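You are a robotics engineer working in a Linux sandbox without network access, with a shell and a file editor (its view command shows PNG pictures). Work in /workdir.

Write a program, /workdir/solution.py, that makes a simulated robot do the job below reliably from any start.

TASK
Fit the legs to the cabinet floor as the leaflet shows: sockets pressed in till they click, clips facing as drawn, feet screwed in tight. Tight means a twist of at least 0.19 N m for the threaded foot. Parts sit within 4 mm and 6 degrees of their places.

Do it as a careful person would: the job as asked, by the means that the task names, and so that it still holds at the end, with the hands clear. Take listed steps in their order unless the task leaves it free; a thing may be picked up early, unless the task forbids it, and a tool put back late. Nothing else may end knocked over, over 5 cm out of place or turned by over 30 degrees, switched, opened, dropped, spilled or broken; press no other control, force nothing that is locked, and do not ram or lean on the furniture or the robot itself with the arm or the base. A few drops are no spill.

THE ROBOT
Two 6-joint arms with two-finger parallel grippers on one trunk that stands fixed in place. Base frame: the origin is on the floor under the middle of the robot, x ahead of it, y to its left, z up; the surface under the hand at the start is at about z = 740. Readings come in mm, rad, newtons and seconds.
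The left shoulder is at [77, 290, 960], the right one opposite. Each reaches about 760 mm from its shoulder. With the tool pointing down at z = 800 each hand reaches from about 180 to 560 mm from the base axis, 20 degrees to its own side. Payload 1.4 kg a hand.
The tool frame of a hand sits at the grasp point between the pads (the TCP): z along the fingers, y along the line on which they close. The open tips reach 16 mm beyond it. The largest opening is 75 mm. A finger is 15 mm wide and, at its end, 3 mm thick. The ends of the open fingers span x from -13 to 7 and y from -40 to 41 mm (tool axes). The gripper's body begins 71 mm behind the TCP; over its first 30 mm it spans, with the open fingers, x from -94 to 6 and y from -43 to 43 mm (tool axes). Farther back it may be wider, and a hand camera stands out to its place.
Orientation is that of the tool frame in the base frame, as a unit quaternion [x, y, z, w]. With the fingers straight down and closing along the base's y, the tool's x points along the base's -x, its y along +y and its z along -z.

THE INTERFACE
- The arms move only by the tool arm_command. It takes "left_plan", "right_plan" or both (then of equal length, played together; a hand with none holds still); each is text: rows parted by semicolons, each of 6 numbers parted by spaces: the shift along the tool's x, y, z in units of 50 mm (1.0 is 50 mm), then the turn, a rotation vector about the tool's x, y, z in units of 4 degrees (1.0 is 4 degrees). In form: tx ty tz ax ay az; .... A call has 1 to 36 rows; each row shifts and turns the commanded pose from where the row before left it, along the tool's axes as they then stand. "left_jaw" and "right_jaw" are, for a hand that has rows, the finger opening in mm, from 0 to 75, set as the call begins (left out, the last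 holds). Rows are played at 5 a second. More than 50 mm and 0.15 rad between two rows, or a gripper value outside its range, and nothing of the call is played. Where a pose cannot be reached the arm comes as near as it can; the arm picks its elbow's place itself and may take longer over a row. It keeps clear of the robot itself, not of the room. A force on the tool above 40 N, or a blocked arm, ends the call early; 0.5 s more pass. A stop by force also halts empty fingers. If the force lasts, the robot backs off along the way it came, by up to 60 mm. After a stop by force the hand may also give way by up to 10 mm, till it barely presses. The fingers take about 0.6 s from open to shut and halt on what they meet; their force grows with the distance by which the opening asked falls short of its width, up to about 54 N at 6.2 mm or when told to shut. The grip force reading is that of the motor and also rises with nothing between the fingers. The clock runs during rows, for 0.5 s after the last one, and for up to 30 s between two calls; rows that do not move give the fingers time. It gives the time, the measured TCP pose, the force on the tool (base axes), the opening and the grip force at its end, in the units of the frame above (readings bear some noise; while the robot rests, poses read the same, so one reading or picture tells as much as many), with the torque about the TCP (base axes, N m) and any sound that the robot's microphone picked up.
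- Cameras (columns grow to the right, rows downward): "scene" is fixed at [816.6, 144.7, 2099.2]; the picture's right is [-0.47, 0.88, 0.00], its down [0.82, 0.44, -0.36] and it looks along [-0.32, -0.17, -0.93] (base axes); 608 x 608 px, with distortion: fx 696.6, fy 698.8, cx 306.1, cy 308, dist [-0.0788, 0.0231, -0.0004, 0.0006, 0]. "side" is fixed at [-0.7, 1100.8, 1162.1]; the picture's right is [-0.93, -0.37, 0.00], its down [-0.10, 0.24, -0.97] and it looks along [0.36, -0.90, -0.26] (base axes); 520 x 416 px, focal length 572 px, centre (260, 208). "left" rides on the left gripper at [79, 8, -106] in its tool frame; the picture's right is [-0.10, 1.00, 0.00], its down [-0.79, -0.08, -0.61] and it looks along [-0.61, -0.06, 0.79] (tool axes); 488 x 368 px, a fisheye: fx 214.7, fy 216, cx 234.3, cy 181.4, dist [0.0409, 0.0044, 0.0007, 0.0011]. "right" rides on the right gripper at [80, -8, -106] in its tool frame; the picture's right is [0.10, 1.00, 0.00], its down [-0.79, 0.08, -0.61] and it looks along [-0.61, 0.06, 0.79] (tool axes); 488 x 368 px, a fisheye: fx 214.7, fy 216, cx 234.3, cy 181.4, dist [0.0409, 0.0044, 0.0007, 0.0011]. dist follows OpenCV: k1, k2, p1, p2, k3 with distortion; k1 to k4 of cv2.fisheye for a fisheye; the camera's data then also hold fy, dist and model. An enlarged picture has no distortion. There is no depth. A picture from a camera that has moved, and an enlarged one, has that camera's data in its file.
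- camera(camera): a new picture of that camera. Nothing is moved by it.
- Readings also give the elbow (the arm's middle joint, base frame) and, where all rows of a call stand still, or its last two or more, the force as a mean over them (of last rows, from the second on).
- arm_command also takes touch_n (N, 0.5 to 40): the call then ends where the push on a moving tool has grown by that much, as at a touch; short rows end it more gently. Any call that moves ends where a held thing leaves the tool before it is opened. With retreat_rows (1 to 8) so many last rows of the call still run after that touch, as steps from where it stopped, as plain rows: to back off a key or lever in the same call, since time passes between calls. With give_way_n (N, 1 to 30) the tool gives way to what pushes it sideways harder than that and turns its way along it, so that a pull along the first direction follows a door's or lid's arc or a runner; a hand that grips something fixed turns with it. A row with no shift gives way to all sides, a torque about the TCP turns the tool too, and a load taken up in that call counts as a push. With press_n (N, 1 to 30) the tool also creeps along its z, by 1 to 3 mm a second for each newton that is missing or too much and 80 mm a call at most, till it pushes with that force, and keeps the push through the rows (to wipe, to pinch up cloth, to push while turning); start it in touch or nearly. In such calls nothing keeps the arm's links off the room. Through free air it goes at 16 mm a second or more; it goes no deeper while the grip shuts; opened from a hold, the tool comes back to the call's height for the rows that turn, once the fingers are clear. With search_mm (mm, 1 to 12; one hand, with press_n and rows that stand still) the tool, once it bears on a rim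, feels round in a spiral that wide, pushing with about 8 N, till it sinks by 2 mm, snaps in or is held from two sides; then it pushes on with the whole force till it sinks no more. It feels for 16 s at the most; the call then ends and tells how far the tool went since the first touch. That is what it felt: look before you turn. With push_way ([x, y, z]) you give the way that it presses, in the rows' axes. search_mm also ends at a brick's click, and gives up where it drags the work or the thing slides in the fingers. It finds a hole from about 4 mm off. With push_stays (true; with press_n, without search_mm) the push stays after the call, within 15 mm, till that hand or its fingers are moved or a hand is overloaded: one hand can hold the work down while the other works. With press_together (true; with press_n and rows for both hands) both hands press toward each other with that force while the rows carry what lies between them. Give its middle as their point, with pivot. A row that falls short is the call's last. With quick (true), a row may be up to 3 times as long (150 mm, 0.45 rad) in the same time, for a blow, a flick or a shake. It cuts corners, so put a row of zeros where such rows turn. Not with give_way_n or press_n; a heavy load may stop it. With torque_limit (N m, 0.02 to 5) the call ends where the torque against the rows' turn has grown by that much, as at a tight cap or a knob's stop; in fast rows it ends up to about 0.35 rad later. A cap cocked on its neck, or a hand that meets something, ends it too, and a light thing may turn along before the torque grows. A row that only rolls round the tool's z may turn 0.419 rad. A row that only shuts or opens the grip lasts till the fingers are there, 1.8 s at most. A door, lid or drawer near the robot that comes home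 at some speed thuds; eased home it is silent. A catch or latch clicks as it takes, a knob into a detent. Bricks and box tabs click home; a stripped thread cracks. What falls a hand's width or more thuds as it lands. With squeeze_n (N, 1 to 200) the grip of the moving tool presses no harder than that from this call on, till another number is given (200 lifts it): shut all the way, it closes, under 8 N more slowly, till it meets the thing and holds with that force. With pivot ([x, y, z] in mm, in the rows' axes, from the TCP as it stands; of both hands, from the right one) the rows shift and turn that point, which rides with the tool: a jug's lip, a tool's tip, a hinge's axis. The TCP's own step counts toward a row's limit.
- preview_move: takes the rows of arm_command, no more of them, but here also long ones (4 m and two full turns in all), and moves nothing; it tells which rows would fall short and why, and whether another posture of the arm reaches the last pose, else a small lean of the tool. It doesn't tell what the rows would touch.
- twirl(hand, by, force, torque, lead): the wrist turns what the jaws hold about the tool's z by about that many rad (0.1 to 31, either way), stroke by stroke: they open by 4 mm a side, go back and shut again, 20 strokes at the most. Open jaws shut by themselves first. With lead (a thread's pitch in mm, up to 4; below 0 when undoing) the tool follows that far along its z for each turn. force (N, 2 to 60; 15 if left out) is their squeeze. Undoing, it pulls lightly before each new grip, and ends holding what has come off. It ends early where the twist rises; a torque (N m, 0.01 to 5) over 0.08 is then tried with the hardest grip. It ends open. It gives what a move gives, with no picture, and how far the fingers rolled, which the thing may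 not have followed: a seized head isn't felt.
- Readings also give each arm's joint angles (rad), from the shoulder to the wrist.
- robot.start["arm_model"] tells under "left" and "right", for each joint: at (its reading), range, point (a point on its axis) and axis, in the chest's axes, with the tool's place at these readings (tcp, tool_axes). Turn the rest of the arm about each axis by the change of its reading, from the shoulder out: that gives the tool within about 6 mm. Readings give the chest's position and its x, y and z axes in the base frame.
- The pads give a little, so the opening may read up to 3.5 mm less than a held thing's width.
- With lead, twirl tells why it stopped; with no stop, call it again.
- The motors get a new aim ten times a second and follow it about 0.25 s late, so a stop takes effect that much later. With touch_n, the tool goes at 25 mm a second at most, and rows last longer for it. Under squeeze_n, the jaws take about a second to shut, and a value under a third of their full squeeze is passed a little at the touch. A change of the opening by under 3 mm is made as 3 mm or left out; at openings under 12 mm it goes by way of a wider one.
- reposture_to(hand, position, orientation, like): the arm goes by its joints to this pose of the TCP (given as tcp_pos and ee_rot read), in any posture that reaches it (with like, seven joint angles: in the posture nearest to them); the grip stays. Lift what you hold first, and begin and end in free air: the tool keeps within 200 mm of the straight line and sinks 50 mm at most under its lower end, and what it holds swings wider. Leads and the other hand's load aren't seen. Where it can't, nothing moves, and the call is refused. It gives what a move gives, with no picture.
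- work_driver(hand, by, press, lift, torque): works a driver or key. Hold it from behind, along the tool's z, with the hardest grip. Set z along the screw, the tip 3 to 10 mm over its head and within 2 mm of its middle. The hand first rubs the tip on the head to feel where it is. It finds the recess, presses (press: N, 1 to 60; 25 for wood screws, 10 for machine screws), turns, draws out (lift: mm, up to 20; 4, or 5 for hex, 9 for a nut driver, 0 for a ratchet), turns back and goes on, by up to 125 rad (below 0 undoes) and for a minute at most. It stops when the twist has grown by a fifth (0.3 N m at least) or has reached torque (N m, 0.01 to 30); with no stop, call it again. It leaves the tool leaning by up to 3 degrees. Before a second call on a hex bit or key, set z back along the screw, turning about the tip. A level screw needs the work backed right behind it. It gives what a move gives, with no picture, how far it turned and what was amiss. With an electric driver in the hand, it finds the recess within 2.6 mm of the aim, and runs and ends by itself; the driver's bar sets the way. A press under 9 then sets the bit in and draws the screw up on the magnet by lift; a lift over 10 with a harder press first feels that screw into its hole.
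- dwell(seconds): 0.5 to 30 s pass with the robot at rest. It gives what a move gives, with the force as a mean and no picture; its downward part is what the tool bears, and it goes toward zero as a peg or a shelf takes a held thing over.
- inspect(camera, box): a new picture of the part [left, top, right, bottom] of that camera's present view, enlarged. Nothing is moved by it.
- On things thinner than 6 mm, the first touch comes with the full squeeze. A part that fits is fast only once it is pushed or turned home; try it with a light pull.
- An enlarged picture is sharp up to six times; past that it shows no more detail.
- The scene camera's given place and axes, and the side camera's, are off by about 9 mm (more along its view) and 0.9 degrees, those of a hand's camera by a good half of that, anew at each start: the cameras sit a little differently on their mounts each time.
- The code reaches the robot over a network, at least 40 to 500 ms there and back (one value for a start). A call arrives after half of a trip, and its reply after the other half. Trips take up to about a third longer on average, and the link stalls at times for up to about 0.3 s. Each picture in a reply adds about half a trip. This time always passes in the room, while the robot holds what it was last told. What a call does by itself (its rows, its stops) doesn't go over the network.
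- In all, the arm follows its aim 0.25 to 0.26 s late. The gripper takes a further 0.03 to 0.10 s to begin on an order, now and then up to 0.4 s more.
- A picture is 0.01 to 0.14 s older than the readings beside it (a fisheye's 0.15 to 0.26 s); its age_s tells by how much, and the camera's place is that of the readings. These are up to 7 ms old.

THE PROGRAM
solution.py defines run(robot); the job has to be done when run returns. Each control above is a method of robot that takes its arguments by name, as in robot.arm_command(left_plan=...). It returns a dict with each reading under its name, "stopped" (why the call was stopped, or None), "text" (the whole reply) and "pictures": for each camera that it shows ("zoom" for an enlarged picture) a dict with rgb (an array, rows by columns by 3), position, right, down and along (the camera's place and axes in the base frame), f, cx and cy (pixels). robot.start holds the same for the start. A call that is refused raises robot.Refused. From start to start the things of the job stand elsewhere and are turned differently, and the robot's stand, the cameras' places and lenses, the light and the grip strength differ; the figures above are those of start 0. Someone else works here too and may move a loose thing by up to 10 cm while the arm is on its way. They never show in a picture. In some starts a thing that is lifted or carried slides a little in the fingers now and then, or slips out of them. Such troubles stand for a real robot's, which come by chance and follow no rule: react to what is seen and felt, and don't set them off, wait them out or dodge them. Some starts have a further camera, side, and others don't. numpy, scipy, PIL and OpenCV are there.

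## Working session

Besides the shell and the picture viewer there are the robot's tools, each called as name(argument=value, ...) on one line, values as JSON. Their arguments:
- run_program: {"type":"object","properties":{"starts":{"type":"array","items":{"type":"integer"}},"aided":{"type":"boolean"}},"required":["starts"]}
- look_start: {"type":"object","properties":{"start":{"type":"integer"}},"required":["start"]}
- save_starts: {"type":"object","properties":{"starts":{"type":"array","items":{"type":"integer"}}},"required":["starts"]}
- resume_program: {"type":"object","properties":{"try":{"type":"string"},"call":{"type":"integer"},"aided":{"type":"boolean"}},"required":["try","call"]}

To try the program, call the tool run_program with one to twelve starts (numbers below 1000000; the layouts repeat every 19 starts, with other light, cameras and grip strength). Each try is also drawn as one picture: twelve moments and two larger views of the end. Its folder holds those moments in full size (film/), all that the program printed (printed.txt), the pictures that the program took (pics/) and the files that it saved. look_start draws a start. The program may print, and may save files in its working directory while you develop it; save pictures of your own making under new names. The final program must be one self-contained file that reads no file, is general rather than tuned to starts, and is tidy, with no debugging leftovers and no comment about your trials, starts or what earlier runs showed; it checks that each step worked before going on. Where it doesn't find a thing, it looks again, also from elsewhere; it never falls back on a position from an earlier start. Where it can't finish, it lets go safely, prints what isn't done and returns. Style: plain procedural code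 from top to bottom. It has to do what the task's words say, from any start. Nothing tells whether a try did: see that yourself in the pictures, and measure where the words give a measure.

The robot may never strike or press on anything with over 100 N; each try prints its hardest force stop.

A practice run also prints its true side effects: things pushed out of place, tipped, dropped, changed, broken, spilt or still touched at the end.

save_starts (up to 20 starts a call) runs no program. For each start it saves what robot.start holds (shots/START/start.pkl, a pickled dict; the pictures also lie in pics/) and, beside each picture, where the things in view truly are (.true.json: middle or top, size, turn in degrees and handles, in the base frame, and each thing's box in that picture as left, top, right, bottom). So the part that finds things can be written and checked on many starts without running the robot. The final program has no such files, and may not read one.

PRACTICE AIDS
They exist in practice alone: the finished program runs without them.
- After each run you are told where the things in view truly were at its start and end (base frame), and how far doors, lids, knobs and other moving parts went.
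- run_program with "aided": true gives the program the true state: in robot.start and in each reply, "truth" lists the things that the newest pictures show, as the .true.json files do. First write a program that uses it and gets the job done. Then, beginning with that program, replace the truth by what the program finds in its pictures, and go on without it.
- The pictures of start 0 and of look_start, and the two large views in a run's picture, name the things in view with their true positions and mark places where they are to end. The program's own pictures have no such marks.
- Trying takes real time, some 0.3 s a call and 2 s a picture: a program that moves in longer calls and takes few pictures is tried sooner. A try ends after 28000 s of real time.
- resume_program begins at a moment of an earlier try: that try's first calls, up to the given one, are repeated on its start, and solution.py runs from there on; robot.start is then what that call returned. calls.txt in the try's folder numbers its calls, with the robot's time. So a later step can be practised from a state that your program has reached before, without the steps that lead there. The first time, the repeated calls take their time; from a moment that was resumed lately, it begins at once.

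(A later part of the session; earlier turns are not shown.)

```bash
cd /workdir/src && cat j_plan.py k_travel.py l_survey.py
```

```text
def skin(pieces, step):
    """Points about `step` apart on convex pieces."""
    mix = np.array([(i, j, 12 - i - j) for i in range(13) for j in range(13 - i)]) / 12
    P = np.vstack(pieces + [(mix @ V[ConvexHull(V).simplices]).reshape(-1, 3) for V in pieces])
    return P[np.unique(np.floor(P / step), axis=0, return_index=True)[1]]

BULK = dict(SHAPES, clip=[drum(20.2, 0, 14)] + SHAPES["clip"][-2:])
BULK_FACES = {kind: [faces(V) for V in pieces] for kind, pieces in BULK.items()}
PART_SKIN = {kind: skin(pieces, 12) for kind, pieces in BULK.items()}
JAW_SKIN = np.vstack([skin(jaw_pieces(0)[2:3], 7), skin(jaw_pieces(0)[3::2], 16)])
PALM_SKIN = skin(PALM + CAMERA, 22)
# The tops count as 8 mm lower than they are, as fingertips may come closer to them than to other things.
TOPS = [block(-260, 480, -900, 460, 600, TABLE_Z - 8), block(*BOARD, 700, BOARD_Z - 8),
        block(-FLOOR_X, FLOOR_X, -FLOOR_Y, FLOOR_Y, 700, FLOOR_Z - 8)]
ROOM = [(faces(V), V) for V in TOPS + FIXTURES]
TRUNK = [(faces(V), V) for V in [SHELF, drum(55, 850, 1700, 12)] + [drum(48, 850, 1000, 12) + [60, y, 0] for y in (-300, 300)]]
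FAR = 30.0

def hand_skin(opening):
    jaw = JAW_SKIN + [0, opening / 2, 0]
    return np.vstack([jaw, jaw * [1, -1, 1], PALM_SKIN])

def placed(solids, T):
    return [(F @ np.linalg.inv(T), moved(T, V)) for F, V in solids]

def solids_of(parts):
    return [s for p in parts for s in placed(zip(BULK_FACES[p["kind"]], BULK[p["kind"]]), p["T"])]

def obstacles(arm, parts, ignored=()):
    return ROOM + placed(TRUNK, arm["stand"] @ nudge(arm["errors"][:6])) + solids_of(
        p for p in parts if not p.get("held") and not any(p is other for other in ignored))

def clearance(P, solids, far=FAR):
    """How far each set of points stays from the solids, up to far."""
    gaps = np.full(len(P), far)
    low, high = P.min(1) - far, P.max(1) + far
    for F, V in solids:
        a, b = V.min(0), V.max(0)
        sets = np.flatnonzero(((low < b) & (high > a)).all(1))
        if len(sets):
            near = P[sets]
            i, j = np.nonzero(((near > a - far) & (near < b + far)).all(2))
            np.minimum.at(gaps, sets[i], (near[i, j] @ F[:, :3].T + F[:, 3]).max(1))
    return gaps

def room_for(arm, q, points, solids):
    """The clearance of the arm at these joint angles, with these points in its tool's frame."""
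    T = true_pose(arm, q)
    _, _, joints = skeleton(arm["chain"], q + bend(arm, q, 0))
    links = np.concatenate([joints[:, 3:5], np.array([[0.3, 0.7], [0.6, 0.4]]) @ joints[:, 2:4]], 1)
    links = moved(arm["stand"] @ nudge(arm["errors"][:6]), links)
    return np.minimum(clearance(moved(T, points).astype(np.float32), solids), clearance(links, solids, FAR + 45) - 45)

def pointing(p, heading=0.0, pitch=0.0):
    """A tool pose at p whose fingers lean by pitch from straight down toward the heading, both in degrees."""
    heading, pitch = np.broadcast_arrays(np.radians(heading), np.radians(pitch))
    return frame(turn(np.multiply.outer(heading, UP)) @ np.diag([-1.0, 1, -1]) @ turn(np.multiply.outer(pitch, [0, -1, 0])), p)

def list_grips(kind):
    """The tool's poses in a part's frame by which it can be held, each with its width and a cost."""
    holds = {"socket": [(35, 0, 41, 0), (12.7, 6, 56, 6), (4, 6, 34, 6)], "tube": [(77, 0, 32, 0), (55, 4, 32, 1), (28, 4, 32, 6)],
             "foot": [(39, 0, 55.4, 0), (38, 8, 55.4, 1), (12, 4, 22, 3)], "clip": [(9, 10, 40.4, 0)]}[kind]
    spins = [s + half for s in (-28, -14, 0, 14, 28) for half in (0, 180)] if kind == "clip" else [0]
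    grips = [(pointing([0, 0, height], spin, pitch) @ frame(p=[0, 0, -back]), width, cost + np.sin(np.radians(spin)) ** 2 * 4)
             for height, back, width, cost in holds for spin in spins for pitch in np.r_[-170:-40:10, -40:41:5, 50:181:10]]
    if kind == "clip":
        grips += [(frame(turn([np.pi / 2, 0, 0])) @ pointing([24, 7, 0], 0, pitch) @ frame(p=[0, 0, -6]), 14, 6)
                  for pitch in range(0, 360, 15)]
    own = solids_of([{"kind": kind, "T": np.eye(4)}])
    return [g for g in grips if clearance(moved(g[0], hand_skin(g[1] + 3))[None], own)[0] > 0.4]

GRIPS = {kind: list_grips(kind) for kind in SHAPES}

def opening_for(width):
    return min(width + 17, 75.0)

def above_ground(T, points):
    P = moved(T, points)
    return (P[..., 2] - ground(P[..., 0], P[..., 1])).min(-1)

def options(arm, kind, T, solids, rise, grips=None):
    """For each grip, the cost and the pose of the best way to have the hand at a part in pose T, and up to `rise` above."""
    grips = grips or GRIPS[kind]
    spins = frame(turn(np.multiply.outer(np.radians([0] if kind == "clip" else np.arange(0, 360, 12)), UP)))
    tools = T @ spins @ np.array([g[0] for g in grips])[:, None]
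    cost = np.full(tools.shape[:2], np.inf)
    index = np.nonzero(tools[..., 2, 2] < -0.17)
    poses = tools[index]
    if len(poses):
        q = joints_for(arm, raised(poses[:, None], np.array([0, 0.4 * rise, rise])))
        spare = leeway(arm["chain"], q).min(1)
        widths = np.array([g[1] for g in grips])[index[0]]
        own = solids_of([{"kind": kind, "T": T}])
        room = np.zeros(len(poses))
        for width in set(widths):
            points = hand_skin(opening_for(width))
            k = np.flatnonzero((spare > 0.07) & (widths == width))
            k = k[above_ground(poses[k], np.vstack([points, hand_skin(width)[:2 * len(JAW_SKIN)]])) > 1.5]
            for step in range(3):
                here = np.minimum(room_for(arm, q[k, step], points, solids), 12 + 3 * step) if len(k) else 0
                if len(k) and step:
                    here *= clearance(moved(raised(poses[k], 14.0 * step), points), own) > 1.5
                room[k] = np.minimum(room[k], here) if step else here
                k = k[room[k] > 2.5]
        tilt = np.degrees(np.arccos(-poses[:, 2, 2].clip(-1, 1)))
        cost[index] = np.where(room > 2.5, 300 / (room ** 2 + 1) + (tilt / 22) ** 2 + 30 * poses[:, 2, 1] ** 2
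                               + 0.25 / np.maximum(spare, 0.05) + 0.15 * q[:, 0, 5] ** 2, np.inf)
    best = cost.argmin(1)
    rows = np.arange(len(grips))
    return cost[rows, best] + [g[2] / 2 for g in grips], tools[rows, best]

def stations(kind, parts, rests):
    """Poses on the middle of the floor in which a part can be set down to be taken anew."""
    poses = [resting(kind, rest, heading, x, y) for x in (-75, -10) for y in (-70, 0, 70) for rest in rests
             for heading in (np.arange(0, 6.2, np.pi / 6) if kind == "clip" or rest[1] % 180 else [0.0])]
    room = clearance(moved(np.array(poses), PART_SKIN[kind]), solids_of(parts))
    return [T for T, r in zip(poses, room) if r > 20]

def first_move(arms, parts, candidates, ends):
    """The cheapest of: an arm, a part, the hand's pose at it and a grip, with that grip's cost in ends added."""
    moves = [(np.inf,)]
    for arm, end in zip(arms, ends):
        usable = np.flatnonzero(np.isfinite(end))
        for part in candidates if len(usable) else ():
            grips = [GRIPS[part["kind"]][i] for i in usable]
            cost, tools = options(arm, part["kind"], part["T"], obstacles(arm, parts, [part]), 55, grips)
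            cost += end[usable] + 8 * part.get("failures", 0)
            i = cost.argmin()
            moves.append((cost[i], arm, part, tools[i], usable[i]))
    return min(moves, key=lambda move: move[0])

def plan_move(arms, parts, candidates, goal, rise, leg):
    """The next move that brings one of the candidates toward the goal: (arm, part, hand's pose, grip, station or None)."""
    kind = candidates[0]["kind"]
    finish = [options(arm, kind, goal, obstacles(arm, parts, leg), rise)[0] + 4 * (arm["side"] * goal[1, 3] < 0) for arm in arms]
    for cost in finish:
        cost[[g[2] > 5 for g in GRIPS[kind]]] = np.inf
    move = first_move(arms, parts, candidates, finish)
    best = move + (None,)
    for rests in ([(0, 0)], RESTS[kind][:3 if kind == "socket" else 2] if kind != "tube" else [(0, 0), (0, 180)]):
        poses = stations(kind, parts, rests) if best[0] > 22 else []
        if poses:
            table = np.array([[options(arm, kind, T, obstacles(arm, parts), 45)[0] for T in poses] for arm in arms])
            ends = np.array(finish)
            for _ in range(3):
                onward = table + (table + ends[:, None]).min((0, 2))[:, None] + 8
                ends = np.minimum(ends, onward.min(1))
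            move = first_move(arms, parts, candidates, onward.min(1))
            if move[0] < best[0]:
                best = move + (poses[onward[[arm is move[1] for arm in arms].index(True), :, move[4]].argmin()],)
    log("  plan %.1f" % best[0])  #DEV
    return best[1:] if np.isfinite(best[0]) else None

def carried(arm, opening=None):
    """Points on the hand and on what it holds."""
    points = hand_skin(max(arm["width"], opening or 0))
    return np.vstack([points, moved(arm["grip"], PART_SKIN[arm["held"]["kind"]])]) if arm["held"] else points

def find_path(arm, goal, points, solids):
    """Joint angles that lead to those of the goal with room to spare, or None."""
    chain, start = arm["chain"], arm["q"]
    ends = np.array([start, goal])
    at_ends = room_for(arm, ends, points, solids)
    def ways_up(q):
        T = true_pose(arm, q)
        inward = unit((moved(arm["stand"], chain["point"][0]) - T[:3, 3]) * [1, 1, 0])
        Q = joints_for(arm, np.array([frame(turn(tip * np.cross(UP, inward)) @ T[:3, :3], T[:3, 3] + up * UP + back * inward)
                                      for up in (25, 50, 80, 110, 150, 200) for tip in (0, 0.3, 0.6, -0.3) for back in (0, 50, -50)]))
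        Q = Q[leeway(chain, Q) > 0.04]
        return [q, *Q[room_for(arm, Q, points, solids) > 12]] if len(Q) else [q]
    def length(a, b):
        return np.linalg.norm((a - b) * [4, 4, 3, 2, 2, 0.7])
    def free(a, b, margin):
        Q = np.vstack([a, spaced(arm, [a, b], 12)])
        away = np.linalg.norm(true_pose(arm, Q)[:, None, :3, 3] - true_pose(arm, ends)[:, :3, 3], axis=-1)
        return np.all(room_for(arm, Q, points, solids) > np.minimum(margin, (at_ends - 2 + 0.07 * away).min(1)))
    ups, downs = ways_up(start), ways_up(goal)
    pairs = sorted((length(start, a) + length(a, b) + length(b, goal), i, j) for i, a in enumerate(ups) for j, b in enumerate(downs))
    for margin in (22, 9):
        up_free, down_free, tried = {}, {}, 0
        for _, i, j in pairs:
            if i not in up_free:
                up_free[i] = free(start, ups[i], margin)
            if up_free[i] and j not in down_free:
                down_free[j] = free(downs[j], goal, margin)
            if up_free[i] and down_free[j] and tried < 400:
                tried += 1
                if free(ups[i], downs[j], margin):
                    return [ups[i]] * 2 * (i > 0) + [downs[j]] * 2 * (j > 0) + [goal]
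    return None

PARKED = np.array([-1.38, 0.25, 1.4, 1.4, 1.57, 0.0])

def check(ok, trouble):
    if not ok:
        raise RuntimeError(trouble)

def go(arm, Q, **settings):
    """Plays a move, and checks that it ran to its end and that what the hand held is still in it."""
    reply = play(arm, Q, **settings)
    if arm["held"] and arm["width"] < arm["held width"] - 5:
        arm["held"]["held"], arm["held"] = False, None
        check(False, "a part slipped out of the fingers")
    check(arm["aim"] is not None, "a move was stopped")
    return reply

def straight(arm, T, **settings):
    """Goes straight to the pose T. Gives how far the tool stays above it."""
    Q = line(arm, true_pose(arm), T)
    check(leeway(arm["chain"], Q).min() > -0.02, "a pose is out of reach")
    go(arm, Q, **settings)
    return true_pose(arm)[2, 3] - T[2, 3]

def travel(arm, parts, q, wait=2, jaw=None):
    path = find_path(arm, q, carried(arm, jaw), obstacles(arm, parts))
    check(path is not None, "there is no clear way for the arm")
    go(arm, path, wait=wait, jaw=jaw)

def within_reach(arm, T):
    """Joint angles for the pose T, or for that pose tipped outward or drawn in as little as it takes."""
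    inward = unit((moved(arm["stand"], arm["chain"]["point"][0]) - T[:3, 3]) * [1, 1, 0])
    tries = sorted((tip + back / 120, tip, back) for tip in np.arange(0, 0.9, 0.07) for back in (0, 30, 60, 100, 150))
    Q = joints_for(arm, np.array([frame(turn(tip * np.cross(UP, inward)) @ T[:3, :3], T[:3, 3] + back * inward) for _, tip, back in tries]))
    return Q[np.minimum(leeway(arm["chain"], Q), 0.1).argmax()]

def park(arms, parts, busy=None):
    for arm in arms:
        if arm is not busy and np.abs(arm["q"] - PARKED).max() > 0.2:
            travel(arm, parts, PARKED, 0)

def relieve(arm):
    """Takes the push off the tool."""
    go(arm, [arm["q"]], wait=1)

def let_go(arm, rise):
    """Opens the fingers where they stand and draws the hand straight up."""
    relieve(arm)
    if arm["held"]:
        arm["held"].update(T=true_pose(arm) @ arm["grip"], held=False)
    arm["held"] = None
    stay(arm, 3, opening_for(arm["width"]))
    straight(arm, raised(true_pose(arm), rise), step=20, wait=2)

# Places of the left hand, with its heading, from which to look over the bench; the right hand takes their mirror images.
LOOKOUTS = [[(-70, 110, 950, -20), (-20, 250, 945, 50), (-70, 340, 960, 0), (-20, 400, 945, -45), (50, 350, 935, 10)],
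            [(20, 40, 950, -60), (30, 200, 960, 0), (-120, 280, 950, 70), (-120, 400, 950, -20), (110, 380, 930, 30), (110, 270, 930, -30)]]
ZOOMS = [(-190, 290, 190, 470), (-190, 200, -470, -190), (-190, 170, -230, 230)]

def scene_views(robot, stand, parts):
    """Enlarged pictures of the scene camera, placed by the edges of the floor and the board."""
    scene = view_of(robot.camera(camera="scene")["pictures"]["scene"])
    given, scene["T"] = scene["T"], stand @ scene["T"]
    scene["hidden"] = paint(scene, [SHELF], stand, 6) | paint(scene, [moved(p["T"], np.vstack(SHAPES[p["kind"]])) for p in parts], grow=2)
    locate(scene, [h for h in HOLES if not any(p.get("hole") == h for p in parts)], np.r_[[10] * 3, [0.016] * 3], 0.03)
    views = []
    for region in ZOOMS:
        uv = np.clip(project(scene, block(*region, TABLE_Z, TABLE_Z + 120)), 0, scene["rgb"].shape[1::-1])
        view = view_of(robot.inspect(camera="scene", box=[int(v) for v in (*uv.min(0), *uv.max(0))])["pictures"]["zoom"])
        view["T"] = scene["T"] @ np.linalg.inv(given) @ view["T"]
        view["hidden"] = paint(view, [SHELF], stand, 8)
        keep(view)  #DEV
        views.append(view)
    return views

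def look_from(arm, parts, x, y, z, heading):
    travel(arm, parts, within_reach(arm, pointing([x, arm["side"] * y, z], arm["side"] * heading)), 2, 75)
    return look(arm, parts)

def get_to_know(arm):
    """Learns how an arm's readings err and where its camera sits, over the bare floor."""
    for x, y, heading in ((-90, 100, -20), (-50, 70, -40), (-20, 100, 0)):
        look_from(arm, [], x + 20, y + 10, 950, heading)
        look_from(arm, [], x, y, 865, heading)
        seated = seat_camera(arm)
        go(arm, [within_reach(arm, raised(true_pose(arm), 80))])
        if seated and len(arm["sights"]) > 1:
            return
    check(False, "the %s hand's camera doesn't find the floor" % arm["hand"])

def survey(arms, parts):
    """Looks over the whole bench for the parts that are not yet fitted, and again from elsewhere if some are missing."""
    park(arms, parts)
    fitted = [p for p in parts if p.get("hole")]
    views = scene_views(arms[0]["robot"], arms[0]["stand"], fitted)
    for lookouts in LOOKOUTS:
        for arm in arms:
            if not arm["sights"]:
                get_to_know(arm)
            views += [look_from(arm, fitted, *place) for place in lookouts]
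            park(arms, fitted)
        found = sorted(find_parts(views, fitted), key=lambda p: -p["share"])
        for p in found:  #DEV
            log(" found", p["kind"], p["rest"], middle(p).round(), "%.2f" % p["share"], p["rivals"])  #DEV
            versus(p)  #DEV
        for p in found:
            p["failures"] = sum(old.get("failures", 0) for old in parts if np.linalg.norm(middle(old) - middle(p)) < 10)
        parts[:] = [p for kind in SHAPES for p in [p for p in fitted + found if p["kind"] == kind][:4]]
        if len(parts) == 4 * len(SHAPES):
            break

def check_places(view, parts):
    """Checks that the loose parts which the view shows still lie where they did."""
    for part in parts:
        if not part.get("hole") and not part.get("held") and facing([view], middle(part)):
            tint = colour_at(view, part["kind"], part["T"])
            if len(tint) > 60 and tint.mean() < 0.2: log("   tint", part["kind"], middle(part).round(), len(tint), tint.mean())  #DEV
            check(len(tint) < 60 or tint.mean() > -0.4, "a %s is no longer where it was" % part["kind"])

def but(parts, part):
    return [p for p in parts if p is not part]
```

```bash
cd /workdir/src && cat m_handle.py n_screw.py y_run.py z_dev.py; cat ../dev.py ../sv.py ../t6.py
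```

```text
SEAT = {"socket": 759.0, "tube": 774.0, "clip": 800.0, "foot": 861.0}
MOUTH = {"socket": FLOOR_Z, "tube": 800.0, "clip": 879.0, "foot": 879.0}
SQUEEZE = {"socket": 200, "tube": 200, "clip": 25, "foot": 200}

def refit(views, parts, part):
    """Measures a loose part anew. Gives the shift from its old pose to the new one."""
    doubt = [4, 4, 0.7, 0, 0, 0.15] if part.get("rest") else [4, 4, 2, 0.08, 0.08, 0.15]
    if part["kind"] != "clip" and abs(part["T"][2, 2]) > 0.99:
        doubt[5] = 0
    T, share = fit_part(hiding(views, but(parts, part)), part["kind"], part["T"], doubt, (9, 6, 4, 3, 2, 2))
    log("  refit", show(gap(part["T"], T)), "%.2f" % share)  #DEV
    check(share > 0.2, "a %s isn't seen where it was" % part["kind"])
    shift, part["T"] = T @ np.linalg.inv(part["T"]), T
    versus(part, "refit")  #DEV
    return shift

def fetch(arm, parts, part, tool, grip):
    """Picks a part up by this grip."""
    kind, width = part["kind"], GRIPS[part["kind"]][grip][1]
    part["failures"] = part.get("failures", 0) + 1
    travel(arm, parts, within_reach(arm, raised(tool, max(915 - tool[2, 3], 80))), 2, opening_for(width))
    views = [look(arm, parts)]
    check_places(views[0], parts)
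    tool = refit(views, parts, part) @ tool
    travel(arm, parts, joints_for(arm, raised(tool, 55)), 3)
    views.append(look(arm, parts))
    check_places(views[1], parts)
    tool = refit(views[-1 if part.get("rest") else 0:], parts, part) @ tool
    settle(arm, raised(tool, min(moved(part["T"], np.vstack(SHAPES[kind]))[:, 2].max() - tool[2, 3] + 24, 45)), within=1.5)
    above = straight(arm, tool, step=8, wait=3)
    rep(arm, "down %.1f" % above)  #DEV
    if 1.5 < above < 5:
        above = straight(arm, raised(tool, -above / 2), step=4, wait=2) - above / 2
    check(above < 5, "the fingers met something beside a %s" % kind)
    stay(arm, 1, 0, squeeze_n=SQUEEZE[kind])
    stay(arm, 2)
    rep(arm, "shut")  #DEV
    check(-4.5 < arm["width"] - width < 2.5, "a %s isn't rightly between the fingers" % kind)
    arm["grip"] = np.linalg.inv(true_pose(arm)) @ part["T"]
    arm["grip"][1, 3] = np.linalg.inv(GRIPS[kind][grip][0])[1, 3]
    arm["held"], arm["held width"], part["held"] = part, arm["width"], True
    straight(arm, raised(true_pose(arm), 55), step=12)
    part["failures"] -= 1

def fit_held(arm, parts, view):
    """Measures how the part lies in the fingers. Gives how well it is seen."""
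    part, tool, grip = arm["held"], true_pose(arm), arm["grip"]
    kind = part["kind"]
    views, edges = hiding([view], but(parts, part)), part_edges(kind, 1.0)
    doubt = [2.5, 0.6, 2.5, 0.012, 0.07, 0.08 if kind == "clip" else 0.012]
    place = lambda x: tool @ nudge(x) @ grip
    fits = []
    for x in np.array([(0, 0, 0), (0, 6, 0), (0, 0, 0.2), (0, 0, -0.2), (6, 0, 0), (-6, 0, 0), (0, 12, 0), (0, 5, 0.4), (0, 5, -0.4)]):
        fits.append(fit_edges(views, edges, place, doubt, (10, 7, 5, 3, 2, 2), [x[0], 0, x[1], 0, x[2], 0]))
        if fits[-1][1] > 0.75 * fits[-1][2]:
            break
    x, matched, seen, H = max(fits, key=lambda fit: fit[1] / (fit[2] + 20))
    share = matched / (seen + 20)
    log("  held", show(x), matched, seen, len(fits), "sd", show(np.sqrt(np.diag(np.linalg.inv(H)))))  #DEV
    if share > 0.35:
        arm["grip"], part["T"] = nudge(x) @ grip, place(x)
    versus(part, "held")  #DEV
    return share

def fit_lean(views, parts, tube):
    """Measures how a tube leans in its socket."""
    pivot = frame(p=[*tube["hole"], SEAT["tube"] + 8])
    place = lambda x: pivot @ nudge(np.r_[x[:2], 0, x[2:], 0]) @ frame(p=-8 * UP)
    start = np.r_[0, 0, turn_of(tube["T"][:3, :3])[:2]] if tube["T"][2, 2] < 1 else None
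    x, matched, seen, H = fit_edges(hiding(views, but(parts, tube)), part_edges("tube"), place, [0.5, 0.5, 0.04, 0.04], (8, 5, 3, 2, 2), start)
    log("  lean", show(np.r_[x[:2], 0, x[2:], 0]), matched, seen, "top", moved(place(x), [0, 0, 105])[:2] - tube["hole"], "sd", 97 * np.sqrt(np.diag(np.linalg.inv(H))[2:]))  #DEV
    if matched > 0.4 * seen + 10:
        tube["T"] = place(x)
    versus(tube, "lean")  #DEV

def hand_for(arm, parts, goal, rise, ignored=()):
    """The cost and the hand's pose of the best way to hold the part at the goal, as it lies in the fingers now."""
    grips = [(np.linalg.inv(arm["grip"]), arm["held width"], 0)]
    cost, tools = options(arm, arm["held"]["kind"], goal, obstacles(arm, parts, ignored), rise, grips)
    return cost[0], tools[0]

def show_held(arm, parts, tool):
    """Holds the part near this pose with the white floor behind it, and measures it there. Gives the picture."""
    shifts = np.array([(x, y, z) for x in range(-90, 151, 15) for y in range(-150, 151, 15) for z in (0, 25)], float)
    poses = frame(p=shifts) @ tool
    eye, at = moved(poses, arm["mount"][:3, 3]), moved(poses @ arm["grip"], MIDDLE[arm["held"]["kind"]])
    behind = eye + (at - eye) * ((FLOOR_Z - eye[:, 2]) / np.minimum(at[:, 2] - eye[:, 2], -10))[:, None]
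    cost = np.maximum(np.abs(behind[:, :2]) - [70, 85], 0).sum(1) + 0.3 * np.linalg.norm(shifts, axis=1)
    Q = joints_for(arm, poses[np.argsort(cost)])
    Q = Q[leeway(arm["chain"], Q) > 0.06][:150]
    check(len(Q), "a pose is out of reach")
    travel(arm, parts, Q[np.minimum(room_for(arm, Q, carried(arm), obstacles(arm, parts)), 12).argmax()], 3)
    view = look(arm, parts)
    fit_held(arm, parts, view)
    return view

def bear_down(arm, T):
    """Pushes straight down toward T, harder step by step, to just under the arm's force stop. Gives the robot's replies."""
    push, text = 16, ""
    for _ in range(5):
        reply = play(arm, [joints_for(arm, T)], step=8, wait=4, push=-push * UP)
        rep(arm, "push %.0f" % push)  #DEV
        text, force = text + reply["text"], reply[arm["hand"] + "_wrist_force"][2]
        if arm["aim"] is None or force > 34:
            break
        push += min(36 - force, 12)
    return text

def press_socket(arm, seated):
    """Presses the socket home from just over its hole, feeling for the hole if need be. Gives whether it clicked."""
    above = straight(arm, raised(seated, 5), step=4, wait=2)
    rep(arm, "touch %.1f" % (above + 5))  #DEV
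    versus(dict(arm["held"], T=true_pose(arm) @ arm["grip"]), "touch", True)  #DEV
    if "snap" in bear_down(arm, raised(seated, 2)):
        return True
    relieve(arm)
    way = unit(gap(*skeleton(arm["chain"], joints_for(arm, raised(seated, np.array([0, -5]))))[0])[:3])
    reply = stay(arm, 6, press_n=20, push_way=way.tolist(), search_mm=4)
    arm["aim"] = None
    rep(arm, "search")  #DEV
    sunk = true_pose(arm)[2, 3] - seated[2, 3] < above + 3
    return "snap" in reply["text"] + (bear_down(arm, raised(seated, 2)) if sunk else "")

def slide_on(arm, entered, seated):
    """Lowers a part that fits loosely, first a little way and then to its seat. Gives whether it got there."""
    above = straight(arm, entered, step=5, wait=2)
    rep(arm, "enter %.1f" % above)  #DEV
    if above > 6:
        return False
    above = straight(arm, raised(seated, -3), step=8, wait=2)
    rep(arm, "seat %.1f" % (above - 3))  #DEV
    if above > 4.5:
        above = straight(arm, raised(seated, -3), step=8, wait=3, push=-8 * UP)
        rep(arm, "seat %.1f" % (above - 3))  #DEV
    return above < 6

def rise_over(kind, goal):
    return MOUTH[kind] - goal[2, 3] + 14

def put_in(arm, parts, goal, hole):
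    """Fits the held part at its place. Gives whether that worked; if not, the part is still held."""
    part = arm["held"]
    kind, rise = part["kind"], rise_over(part["kind"], goal)
    leg = [p for p in parts if p.get("hole") == hole]
    tube = next((p for p in leg if p["kind"] == "tube"), None)
    for _ in range(4):
        cost, seated = hand_for(arm, parts, goal, rise, leg)
        if not np.isfinite(cost):
            return False
        upright = seated @ arm["grip"]
        views = [show_held(arm, parts, raised(seated, rise + 12))]
        for close in (False, True):
            if tube:
                fit_lean(views[-1:] if kind == "clip" else views, parts, tube)
            lean = moved(tube["T"], HEIGHT["tube"] * UP)[:2] - hole if tube else np.zeros(2)
            seated = upright @ np.linalg.inv(arm["grip"])
            mouth = frame(p=[*lean, rise - 14]) @ seated
            if not close:
                travel(arm, parts, joints_for(arm, raised(mouth, 16)), 0)
            tip = arm["grip"][:3, 3]
            if not close or np.linalg.norm((moved(true_pose(arm), tip) - moved(mouth, tip))[:2]) > 0.8:
                settle(arm, raised(mouth, 5), point=tip, within=0.8 if close else 1.2)
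            if not close:
                views.append(look(arm, parts))
                versus(part, "hover")  #DEV
        if press_socket(arm, seated) if kind == "socket" else slide_on(arm, raised(mouth, -12), seated):
            let_go(arm, max(rise, 40))
            part.update(T=goal, hole=hole)
            return True
        relieve(arm)
        straight(arm, raised(mouth, 16), step=10)
    return False

def set_down(arm, parts, station):
    """Puts the held part down in the station's pose, and measures where it has come to rest."""
    part = arm["held"]
    cost, tool = hand_for(arm, parts, station, 45)
    check(np.isfinite(cost), "a %s can't be set down" % part["kind"])
    level = tool @ arm["grip"]
    show_held(arm, parts, raised(tool, 45))
    tool = level @ np.linalg.inv(arm["grip"])
    travel(arm, parts, joints_for(arm, raised(tool, 25)), 2)
    look(arm, parts)
    settle(arm, raised(tool, 12), within=3)
    straight(arm, raised(tool, -2), step=4, wait=2)
    rep(arm, "set down")  #DEV
    let_go(arm, 45)
    part.update(T=level, rest=True)
    go(arm, [within_reach(arm, raised(true_pose(arm), 50))], wait=2)
    refit([look(arm, parts)], parts, part)

GRIP_Z = 888.0
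TURNS = 3.1

def leaning(T, hole, by):
    """The hand's pose T, leant sideways with the leg about the leg's root."""
    root = frame(p=[*hole, SEAT["tube"] + 11])
    return root @ frame(turn(np.radians(by) * unit(np.cross(T[:3, 1], UP)))) @ np.linalg.inv(root) @ T

def plan_strokes(arms, parts, hole):
    """The arm, and the hand's poses in 10 degree steps, for the best clockwise stroke on a foot."""
    best = (-np.inf, None, None)
    headings = np.arange(180, -181, -10)
    for arm in arms:
        solids = obstacles(arm, parts, [p for p in parts if p.get("hole") == hole and p["kind"] in ("tube", "foot")])
        for pitch in range(0, 46, 5):
            poses = pointing([*hole, GRIP_Z], headings, pitch)
            Q = joints_for(arm, raised(poses[:, None], np.array([-6, 40])))
            ok = (leeway(arm["chain"], Q).min(1) > 0.12) & (room_for(arm, Q[:, 0], hand_skin(75), solids) > 7)
            first = 0
            for i in range(len(ok)):
                if not ok[i]:
                    first = i + 1
                elif i > first and np.abs(Q[i, 0] - Q[i - 1, 0]).max() > 0.6:
                    first = i
                merit = min(i - first, 16) - pitch / 4 - 0.2 * abs(Q[(first + i) // 2, 0, 5]) + (arm["side"] * hole[1] > 0) * 3
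                if 4 <= i - first <= 16 and merit > best[0]:
                    best = (merit, arm, poses[first:i + 1])
    check(best[1], "no hand can turn a foot")
    return best[1:]

def twist_on(arm, reply):
    return float(np.array(reply[arm["hand"] + "_torque"]) @ arm["stand"][2, :3])

def screw(arms, parts, foot):
    """Runs a foot down in strokes and tightens it."""
    hole = foot["hole"]
    arm, poses = plan_strokes(arms, parts, hole)
    log("strokes", arm["hand"], len(poses), "pitch %.0f" % np.degrees(np.arccos(min(1, -poses[0][2, 2]))))  #DEV
    park(arms, parts, arm)
    travel(arm, parts, joints_for(arm, raised(poses[0], 40)), 3, 75)
    look(arm, parts)
    settle(arm, raised(poses[0], 34), within=2)
    straight(arm, poses[0], step=10, wait=2)
    for stroke in range(int(np.ceil((TURNS + 0.1) * 36 / (len(poses) - 1)))):
        if stroke:
            go(arm, joints_for(arm, poses[::-1]), step=44, wait=1)
        stay(arm, 1, 0, squeeze_n=200)
        check(abs(arm["width"] - 55) < 4, "a foot isn't rightly between the fingers")
        go(arm, joints_for(arm, poses[[0, 0, *range(len(poses))]]), step=44, wait=1, push=-18 * UP)
        rep(arm, "turn")  #DEV
        versus(foot, "turn", True)  #DEV
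        versus(next(p for p in parts if p.get("hole") == hole and p["kind"] == "tube"))  #DEV
        relieve(arm)
        stay(arm, 1, 75)
    last = poses[len(poses) // 2 - 2:len(poses) // 2 + 3]
    for lean in (5, 6, 6):
        go(arm, [*joints_for(arm, last[:1])], step=44, wait=2)
        stay(arm, 1, 0)
        go(arm, joints_for(arm, leaning(last[0], hole, lean)[None]), step=10, wait=1, push=-38 * UP)
        rep(arm, "lean")  #DEV
        for k in (1, 2, 3, 4):
            T = leaning(last[0], hole, lean) @ np.linalg.inv(last[0]) @ last[k]
            go(arm, [joints_for(arm, T)], step=30, wait=2, push=-38 * UP)
            rep(arm, " tight")  #DEV
            versus(foot, "tight", True)  #DEV
            versus(next(p for p in parts if p.get("hole") == hole and p["kind"] == "tube"))  #DEV
        go(arm, [joints_for(arm, last[4])], wait=1, push=-20 * UP)
        relieve(arm)
        stay(arm, 1, 75)
    straight(arm, raised(true_pose(arm), 40), step=20, wait=2)
    foot["T"] = raised(foot["T"], -13)
    foot["tight"] = True
    look(arm, parts)
    for p in parts:  #DEV
        if p.get("hole") == hole: versus(p, "after", p["kind"] == "socket")  #DEV

# The leaflet's steps: each part's hole, its underside's height over its kind's seat, and the way that a clip's plate faces.
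JOB = ([(kind, hole, 0, 0) for kind in ("socket", "tube") for hole in HOLES]
       + [("clip", HOLES[0], 0, 90), ("clip", HOLES[2], 0, 90), ("clip", HOLES[2], HEIGHT["clip"], 180), ("clip", HOLES[3], 0, 180)]
       + [("foot", hole, 0, 0) for hole in HOLES])

def set_aside(arm, parts):
    """Puts down whatever the hand holds, on a free place of the floor."""
    kind = arm["held"]["kind"]
    poses = stations(kind, but(parts, arm["held"]), RESTS[kind])
    set_down(arm, parts, min(poses, key=lambda T: hand_for(arm, parts, T, 45)[0] + 10 * (T[2, 2] < 0.99)))

def recover(arms, parts):
    """Frees the hands and looks for the parts anew."""
    for arm in arms:
        if np.abs(arm["q"] - PARKED).max() > 0.2:
            if arm["held"]:
                relieve(arm)
                go(arm, [within_reach(arm, raised(true_pose(arm), 30))], step=12)
                set_aside(arm, parts)
            else:
                relieve(arm)
                stay(arm, 3, max(arm["jaw"], opening_for(arm["width"])))
                go(arm, [within_reach(arm, raised(true_pose(arm), np.clip(925 - true_pose(arm)[2, 3], 0, 60)))], step=12)
    survey(arms, parts)

def do_step(arms, parts, step):
    """Makes the next move toward one step of the job. Gives whether the step is done."""
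    kind, hole, height, heading = step
    goal = frame(turn(np.radians(heading) * UP), [*hole, SEAT[kind] + height])
    part = next((p for p in parts if p.get("step") == step), None)
    if part is None:
        loose = [p for p in parts if p["kind"] == kind and not p.get("hole")]
        check(loose, "no loose %s is found" % kind)
        move = plan_move(arms, parts, loose, goal, rise_over(kind, goal), [p for p in parts if p.get("hole") == hole])
        check(move, "no hand can get at a %s" % kind)
        arm, part, tool, grip, station = move
        log("MOVE", step, arm["hand"], middle(part).round(), "pitch %.0f" % np.degrees(np.arccos(min(1, -tool[2, 2]))), "w", GRIPS[kind][grip][1], "" if station is None else station[:3, 2:].T.round(2).tolist())  #DEV
        park(arms, parts, arm)
        fetch(arm, parts, part, tool, grip)
        if station is not None:
            set_down(arm, parts, station)
        elif put_in(arm, parts, goal, hole):
            part["step"] = step
            look(arm, parts)
            versus(part, "DONE")  #DEV
        else:
            set_aside(arm, parts)
        return part.get("step") and kind != "foot"
    screw(arms, parts, part)
    return True

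def run(robot):
    arms = [make_arm(robot, hand, np.eye(4)) for hand in ("left", "right")]
    parts, done, setbacks = [], 0, 0
    if DEV.get("resume"):  #DEV
        arms, parts, done = restore(robot)  #DEV
    else:  #DEV
      for arm in arms:
        play(arm, [PARKED], jaw=75)
      stand = find_floor(view_of(robot.camera(camera="scene")["pictures"]["scene"]))
      for arm in arms:
        arm["stand"] = stand
    upset = not parts
    while done < len(JOB) and setbacks < 6:
        try:
            if upset:
                recover(arms, parts)
                upset = False
            checkpoint(arms, parts, done)  #DEV
            done += bool(do_step(arms, parts, JOB[done]))
        except RuntimeError as trouble:
            print("Setback:", trouble)
            log("SETBACK", trouble)  #DEV
            upset, setbacks = True, setbacks + 1
    park(arms, parts)
    print("Done." if done == len(JOB) else "Not done: %s" % (JOB[done:],))

OFF={0:(100,0),1:(0,0),2:(50,-50),3:(0,0),4:(50,150),5:(50,-50),6:(100,0),7:(150,50),8:(0,0),9:(100,50),10:(50,0),11:(100,150),12:(150,50),13:(150,0),14:(0,0),15:(0,50),16:(150,150),17:(50,50),18:(0,100)}
class Spy:
    def __init__(s,r): s.r=r;s.start=r.start;s.n=0;s.truth=r.start.get('truth');s.Refused=r.Refused;s.clock=r.start['clock']
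    def __getattr__(s,k):
        def f(**a):
            s.n+=1;o=getattr(s.r,k)(**a);s.clock=o.get('clock',s.clock)
            if o.get('truth'): s.truth=o['truth']
            if 'heard' in o['text'] and 'snap' not in o['text']: log('HEARD',[l for l in o['text'].split('\n') if 'heard' in l])
            return o
        return f
def flush_views():
    for v in KEPT:
        w={k:x for k,x in v.items() if k not in('layers','tints','rgb')}
        w['png']=cv2.imencode('.png',v['rgb'])[1]
        if 'hidden' in w: w['hidden']=cv2.imencode('.png',w['hidden'])[1]
        os.makedirs('views',exist_ok=True);pickle.dump(w,open('views/%d.pkl'%v['n'],'wb'))
    KEPT.clear()
def checkpoint(arms,parts,done):
    n=DEV['robot'].n;flush_views();log('CHECKPOINT',n,'done',done)
    pickle.dump(([{k:v for k,v in a.items() if k!='robot' and k!='reply'} for a in arms],parts,done,n),open('ck%d.pkl'%n,'wb'))
    if done>=DEV.get('until',99) or os.path.exists('/workdir/STOP') or os.path.exists('STOP'): raise KeyboardInterrupt
def restore(robot):
    arms,parts,done,robot.n=pickle.load(open(DEV['resume'],'rb'))
    for a in arms: a['robot']=robot
    return arms,parts,done
real_run=run
def run(robot):
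    import json,traceback
    start=int(os.getcwd().split('start')[-1].split('_')[0].split('/')[0]) if 'start' in os.getcwd() else None
    if os.path.exists('/workdir/dev.json'): DEV.update(json.load(open('/workdir/dev.json')))
    if robot.start['clock']<1: DEV['resume']=None
    if start is None: start=DEV['start']
    DEV.update(robot=Spy(robot),log=open('log.txt','w'),centre=np.array([335+OFF[start%19][0],-105+OFF[start%19][1],0.]))
    try: real_run(DEV['robot'])
    except KeyboardInterrupt: print('stopped early')
    except Exception: log(traceback.format_exc());print(traceback.format_exc()[-400:])
    finally: flush_views();log('END')
import glob,pickle,json,time
for f in sorted(glob.glob('/workdir/src/[a-w]_*.py')): exec(compile(open(f).read(),f,'exec'))
from tr import truth
from mont import mont
from scipy.optimize import least_squares
np.set_printoptions(suppress=True,precision=2,linewidth=200)
OFF={0:(100,0),1:(0,0),2:(50,-50),3:(0,0),4:(50,150),5:(50,-50),6:(100,0),7:(150,50),8:(0,0),9:(100,50),10:(50,0),11:(100,150),12:(150,50),13:(150,0),14:(0,0),15:(0,50),16:(150,150),17:(50,50),18:(0,100)}
def centre(i): return np.array([335+OFF[i%19][0],-105+OFF[i%19][1],0.])
ALL=[(x,y) for x in(-85,85) for y in(-160,160)]
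def draw_fit(v,k=1):
    im=cv2.resize(v['rgb'][...,::-1],None,fx=k,fy=k,interpolation=cv2.INTER_CUBIC).copy()
    ok,uv,n,off,hgt,good=v['fit']
    for p,g in zip(uv,good): cv2.circle(im,tuple(np.round((p+0.5)*k-0.5).astype(int)),1,(0,255,0) if g else (0,0,255),-1)
    return im
def draw_fit(v,k=1,gamma=1):
    im=cv2.resize((255*(v['rgb'][...,::-1]/255.)**gamma).astype(np.uint8),None,fx=k,fy=k,interpolation=cv2.INTER_CUBIC).copy()
    if 'hidden' in v:
        im[cv2.resize(v['hidden'],im.shape[1::-1],interpolation=0)>0,0]=110
    if 'fit' in v:
        uv,n,off,hgt=v['fit']
        for p,g in zip(uv,(hgt>0)&(abs(off)<1.2)):
            x,y=np.round((p+0.5)*k-0.5).astype(int);im[y:y+2,x:x+2]=(0,255,0) if g else (0,0,255)
    return im
def tool_of(r,h): return frame(Rot.from_quat(r[h+'_ee_rot']).as_matrix(),r[h+'_tcp_pos'])
SETS=[96,97,98,99,100,102,103,104,107,108,112,113]
HEIGHT={'socket':41,'tube':105,'foot':44,'clip':14}
def true_part(t,c):
    kind=next(k for k in SHAPES if k in t['name']);p=np.array(t['centre'])-c
    a=np.radians(t['yaw']-90)
    if kind=='clip': p=p-11*np.array([np.cos(a),np.sin(a),0])
    return {'kind':kind,'T':frame(turn(a*UP),[p[0],p[1],t['foot_top_z'][0]]),'tilt':t['tilt'],'centre':np.array(t['centre'])-c}
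def survey_data(i):
    V,tr,S,arms=pickle.load(open(glob.glob(f'/workdir/runs/*_start{i}/survey.pkl')[-1],'rb'))
    given=V['scene']['T'];m=locate(V['scene'],HOLES,np.r_[[10]*3,[0.016]*3],0.03)
    for n in('zl','zr','zm'): V[n]['T']=V['scene']['T']@np.linalg.inv(given)@V[n]['T']
    return V,[true_part(t,centre(i)) for t in truth(i%19)],S,arms,m
def load_view(run,n):
    w=pickle.load(open(glob.glob(f'/workdir/runs/{run}*/views/{n}.pkl')[0],'rb'))
    w['rgb']=cv2.imdecode(w.pop('png'),1)
    if 'hidden' in w: w['hidden']=cv2.imdecode(w['hidden'],0)
    return w
def load_ck(run,n): return pickle.load(open(glob.glob(f'/workdir/runs/{run}*/ck{n}.pkl')[0],'rb'))
def draw_parts(v,parts,k=1,gamma=0.8):
    v=dict(v);v.pop('fit',0);im=draw_fit(v,k,gamma)
    for p in parts:
        P=outline([moved(p['T'],V) for V in SHAPES[p['kind']]],v['T'][:3,3],0,2)[0]
        P=P[(P-v['T'][:3,3])@v['T'][:3,2]>0]
        for x,y in np.round((project(v,P)+0.5)*k-0.5).astype(int):
            if 0<=x<im.shape[1] and 0<=y<im.shape[0]: im[y,x]=(0,255,0)
    return im
def tile(ims,cols,out='/workdir/v/m.png'):
    h,w=max(i.shape[0] for i in ims),max(i.shape[1] for i in ims);rows=-(-len(ims)//cols)
    M=np.zeros((rows*h,cols*w,3),np.uint8)
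    for k,i in enumerate(ims): M[k//cols*h:k//cols*h+i.shape[0],k%cols*w:k%cols*w+i.shape[1]]=i
    cv2.imwrite(out,M)
# sv.py run cols scale n n n ... [ckN] : montage of kept views (with parts of checkpoint N, else with last fit)
from dev import *
import sys
run,cols,k=sys.argv[1],int(sys.argv[2]),float(sys.argv[3]);ns=[a for a in sys.argv[4:] if a.isdigit()];ck=[a[2:] for a in sys.argv[4:] if a.startswith('ck')]
ims=[]
for n in ns:
    v=load_view(run,n)
    if 'raw' in sys.argv: v.pop('fit',0);v.pop('hidden',0)
    im=draw_parts(v,load_ck(run,ck[0])[1],k) if ck else draw_fit(v,k,0.8)
    cv2.putText(im,n,(4,16),0,0.6,(0,255,255),2);ims.append(im)
tile(ims,cols)
from dev import *
import sys
class R: pass
JOB=[('socket',h,759,0,25) for h in HOLES]+[('tube',h,774,0,40) for h in HOLES]+[('clip',HOLES[0],800,90,92),('clip',HOLES[2],800,90,92),('clip',HOLES[2],814,180,80),('clip',HOLES[3],800,180,92)]+[('foot',h,861,0,32) for h in HOLES]
print({k:len(g) for k,g in GRIPS.items()},len(hand_skin(50)))
for i in [int(a) for a in sys.argv[1:]]:
    rb=R();rb.start=pickle.load(open(f'shots/{i}/start.pkl','rb'));S=frame(p=-centre(i))
    arms=[make_arm(rb,h,S) for h in('left','right')]
    parts=[true_part(t,centre(i)) for t in truth(i)]
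    if any(p['tilt']>2 for p in parts):
        n=next(k for k in SETS+[0] if k%19==i or k==0)
        if n:
            import os
            if not os.path.exists(f'/tmp/f{n}.pkl'):
                V=survey_data(n)[0];pickle.dump(find_parts([v for k,v in V.items() if k!='scene'],[]),open(f'/tmp/f{n}.pkl','wb'))
            F=pickle.load(open(f'/tmp/f{n}.pkl','rb'))
        for p in parts:
            if p['tilt']>2: p['T']=min(F,key=lambda f:np.linalg.norm(middle(f)-p['centre']))['T'] if n else resting('foot',(0,180),0,*p['centre'][:2])
            if p['tilt']==90 and p['T'][0,2]<0: p['T']=p['T']@frame(turn([0,np.pi,0]),[0,0,105])
    out=[];t0=time.time();import io,contextlib
    for kind,hole,z,yaw,rise in JOB:
        goal=frame(turn(np.radians(yaw)*UP),[*hole,z]);leg=[p for p in parts if p.get('hole')==hole]
        for n in range(4):
            with contextlib.redirect_stdout(io.StringIO()) as f: m=plan_move(arms,parts,[p for p in parts if p['kind']==kind and 'hole' not in p],goal,rise,leg)
            if m is None: out.append(kind[0]+'-NONE');break
            arm,part,tool,g,st=m
            out.append('%s%s%.0f/%s'%(kind[0],arm['hand'][0].upper(),np.degrees(np.arccos(min(1,-tool[2,2]))),f.getvalue().split()[1][:-2])+('>' if st is not None else ''))
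            if st is None: part.update(T=goal,hole=hole);break
            part['T']=st
    print(i,'%.0fs'%(time.time()-t0),' '.join(out),flush=True)
```

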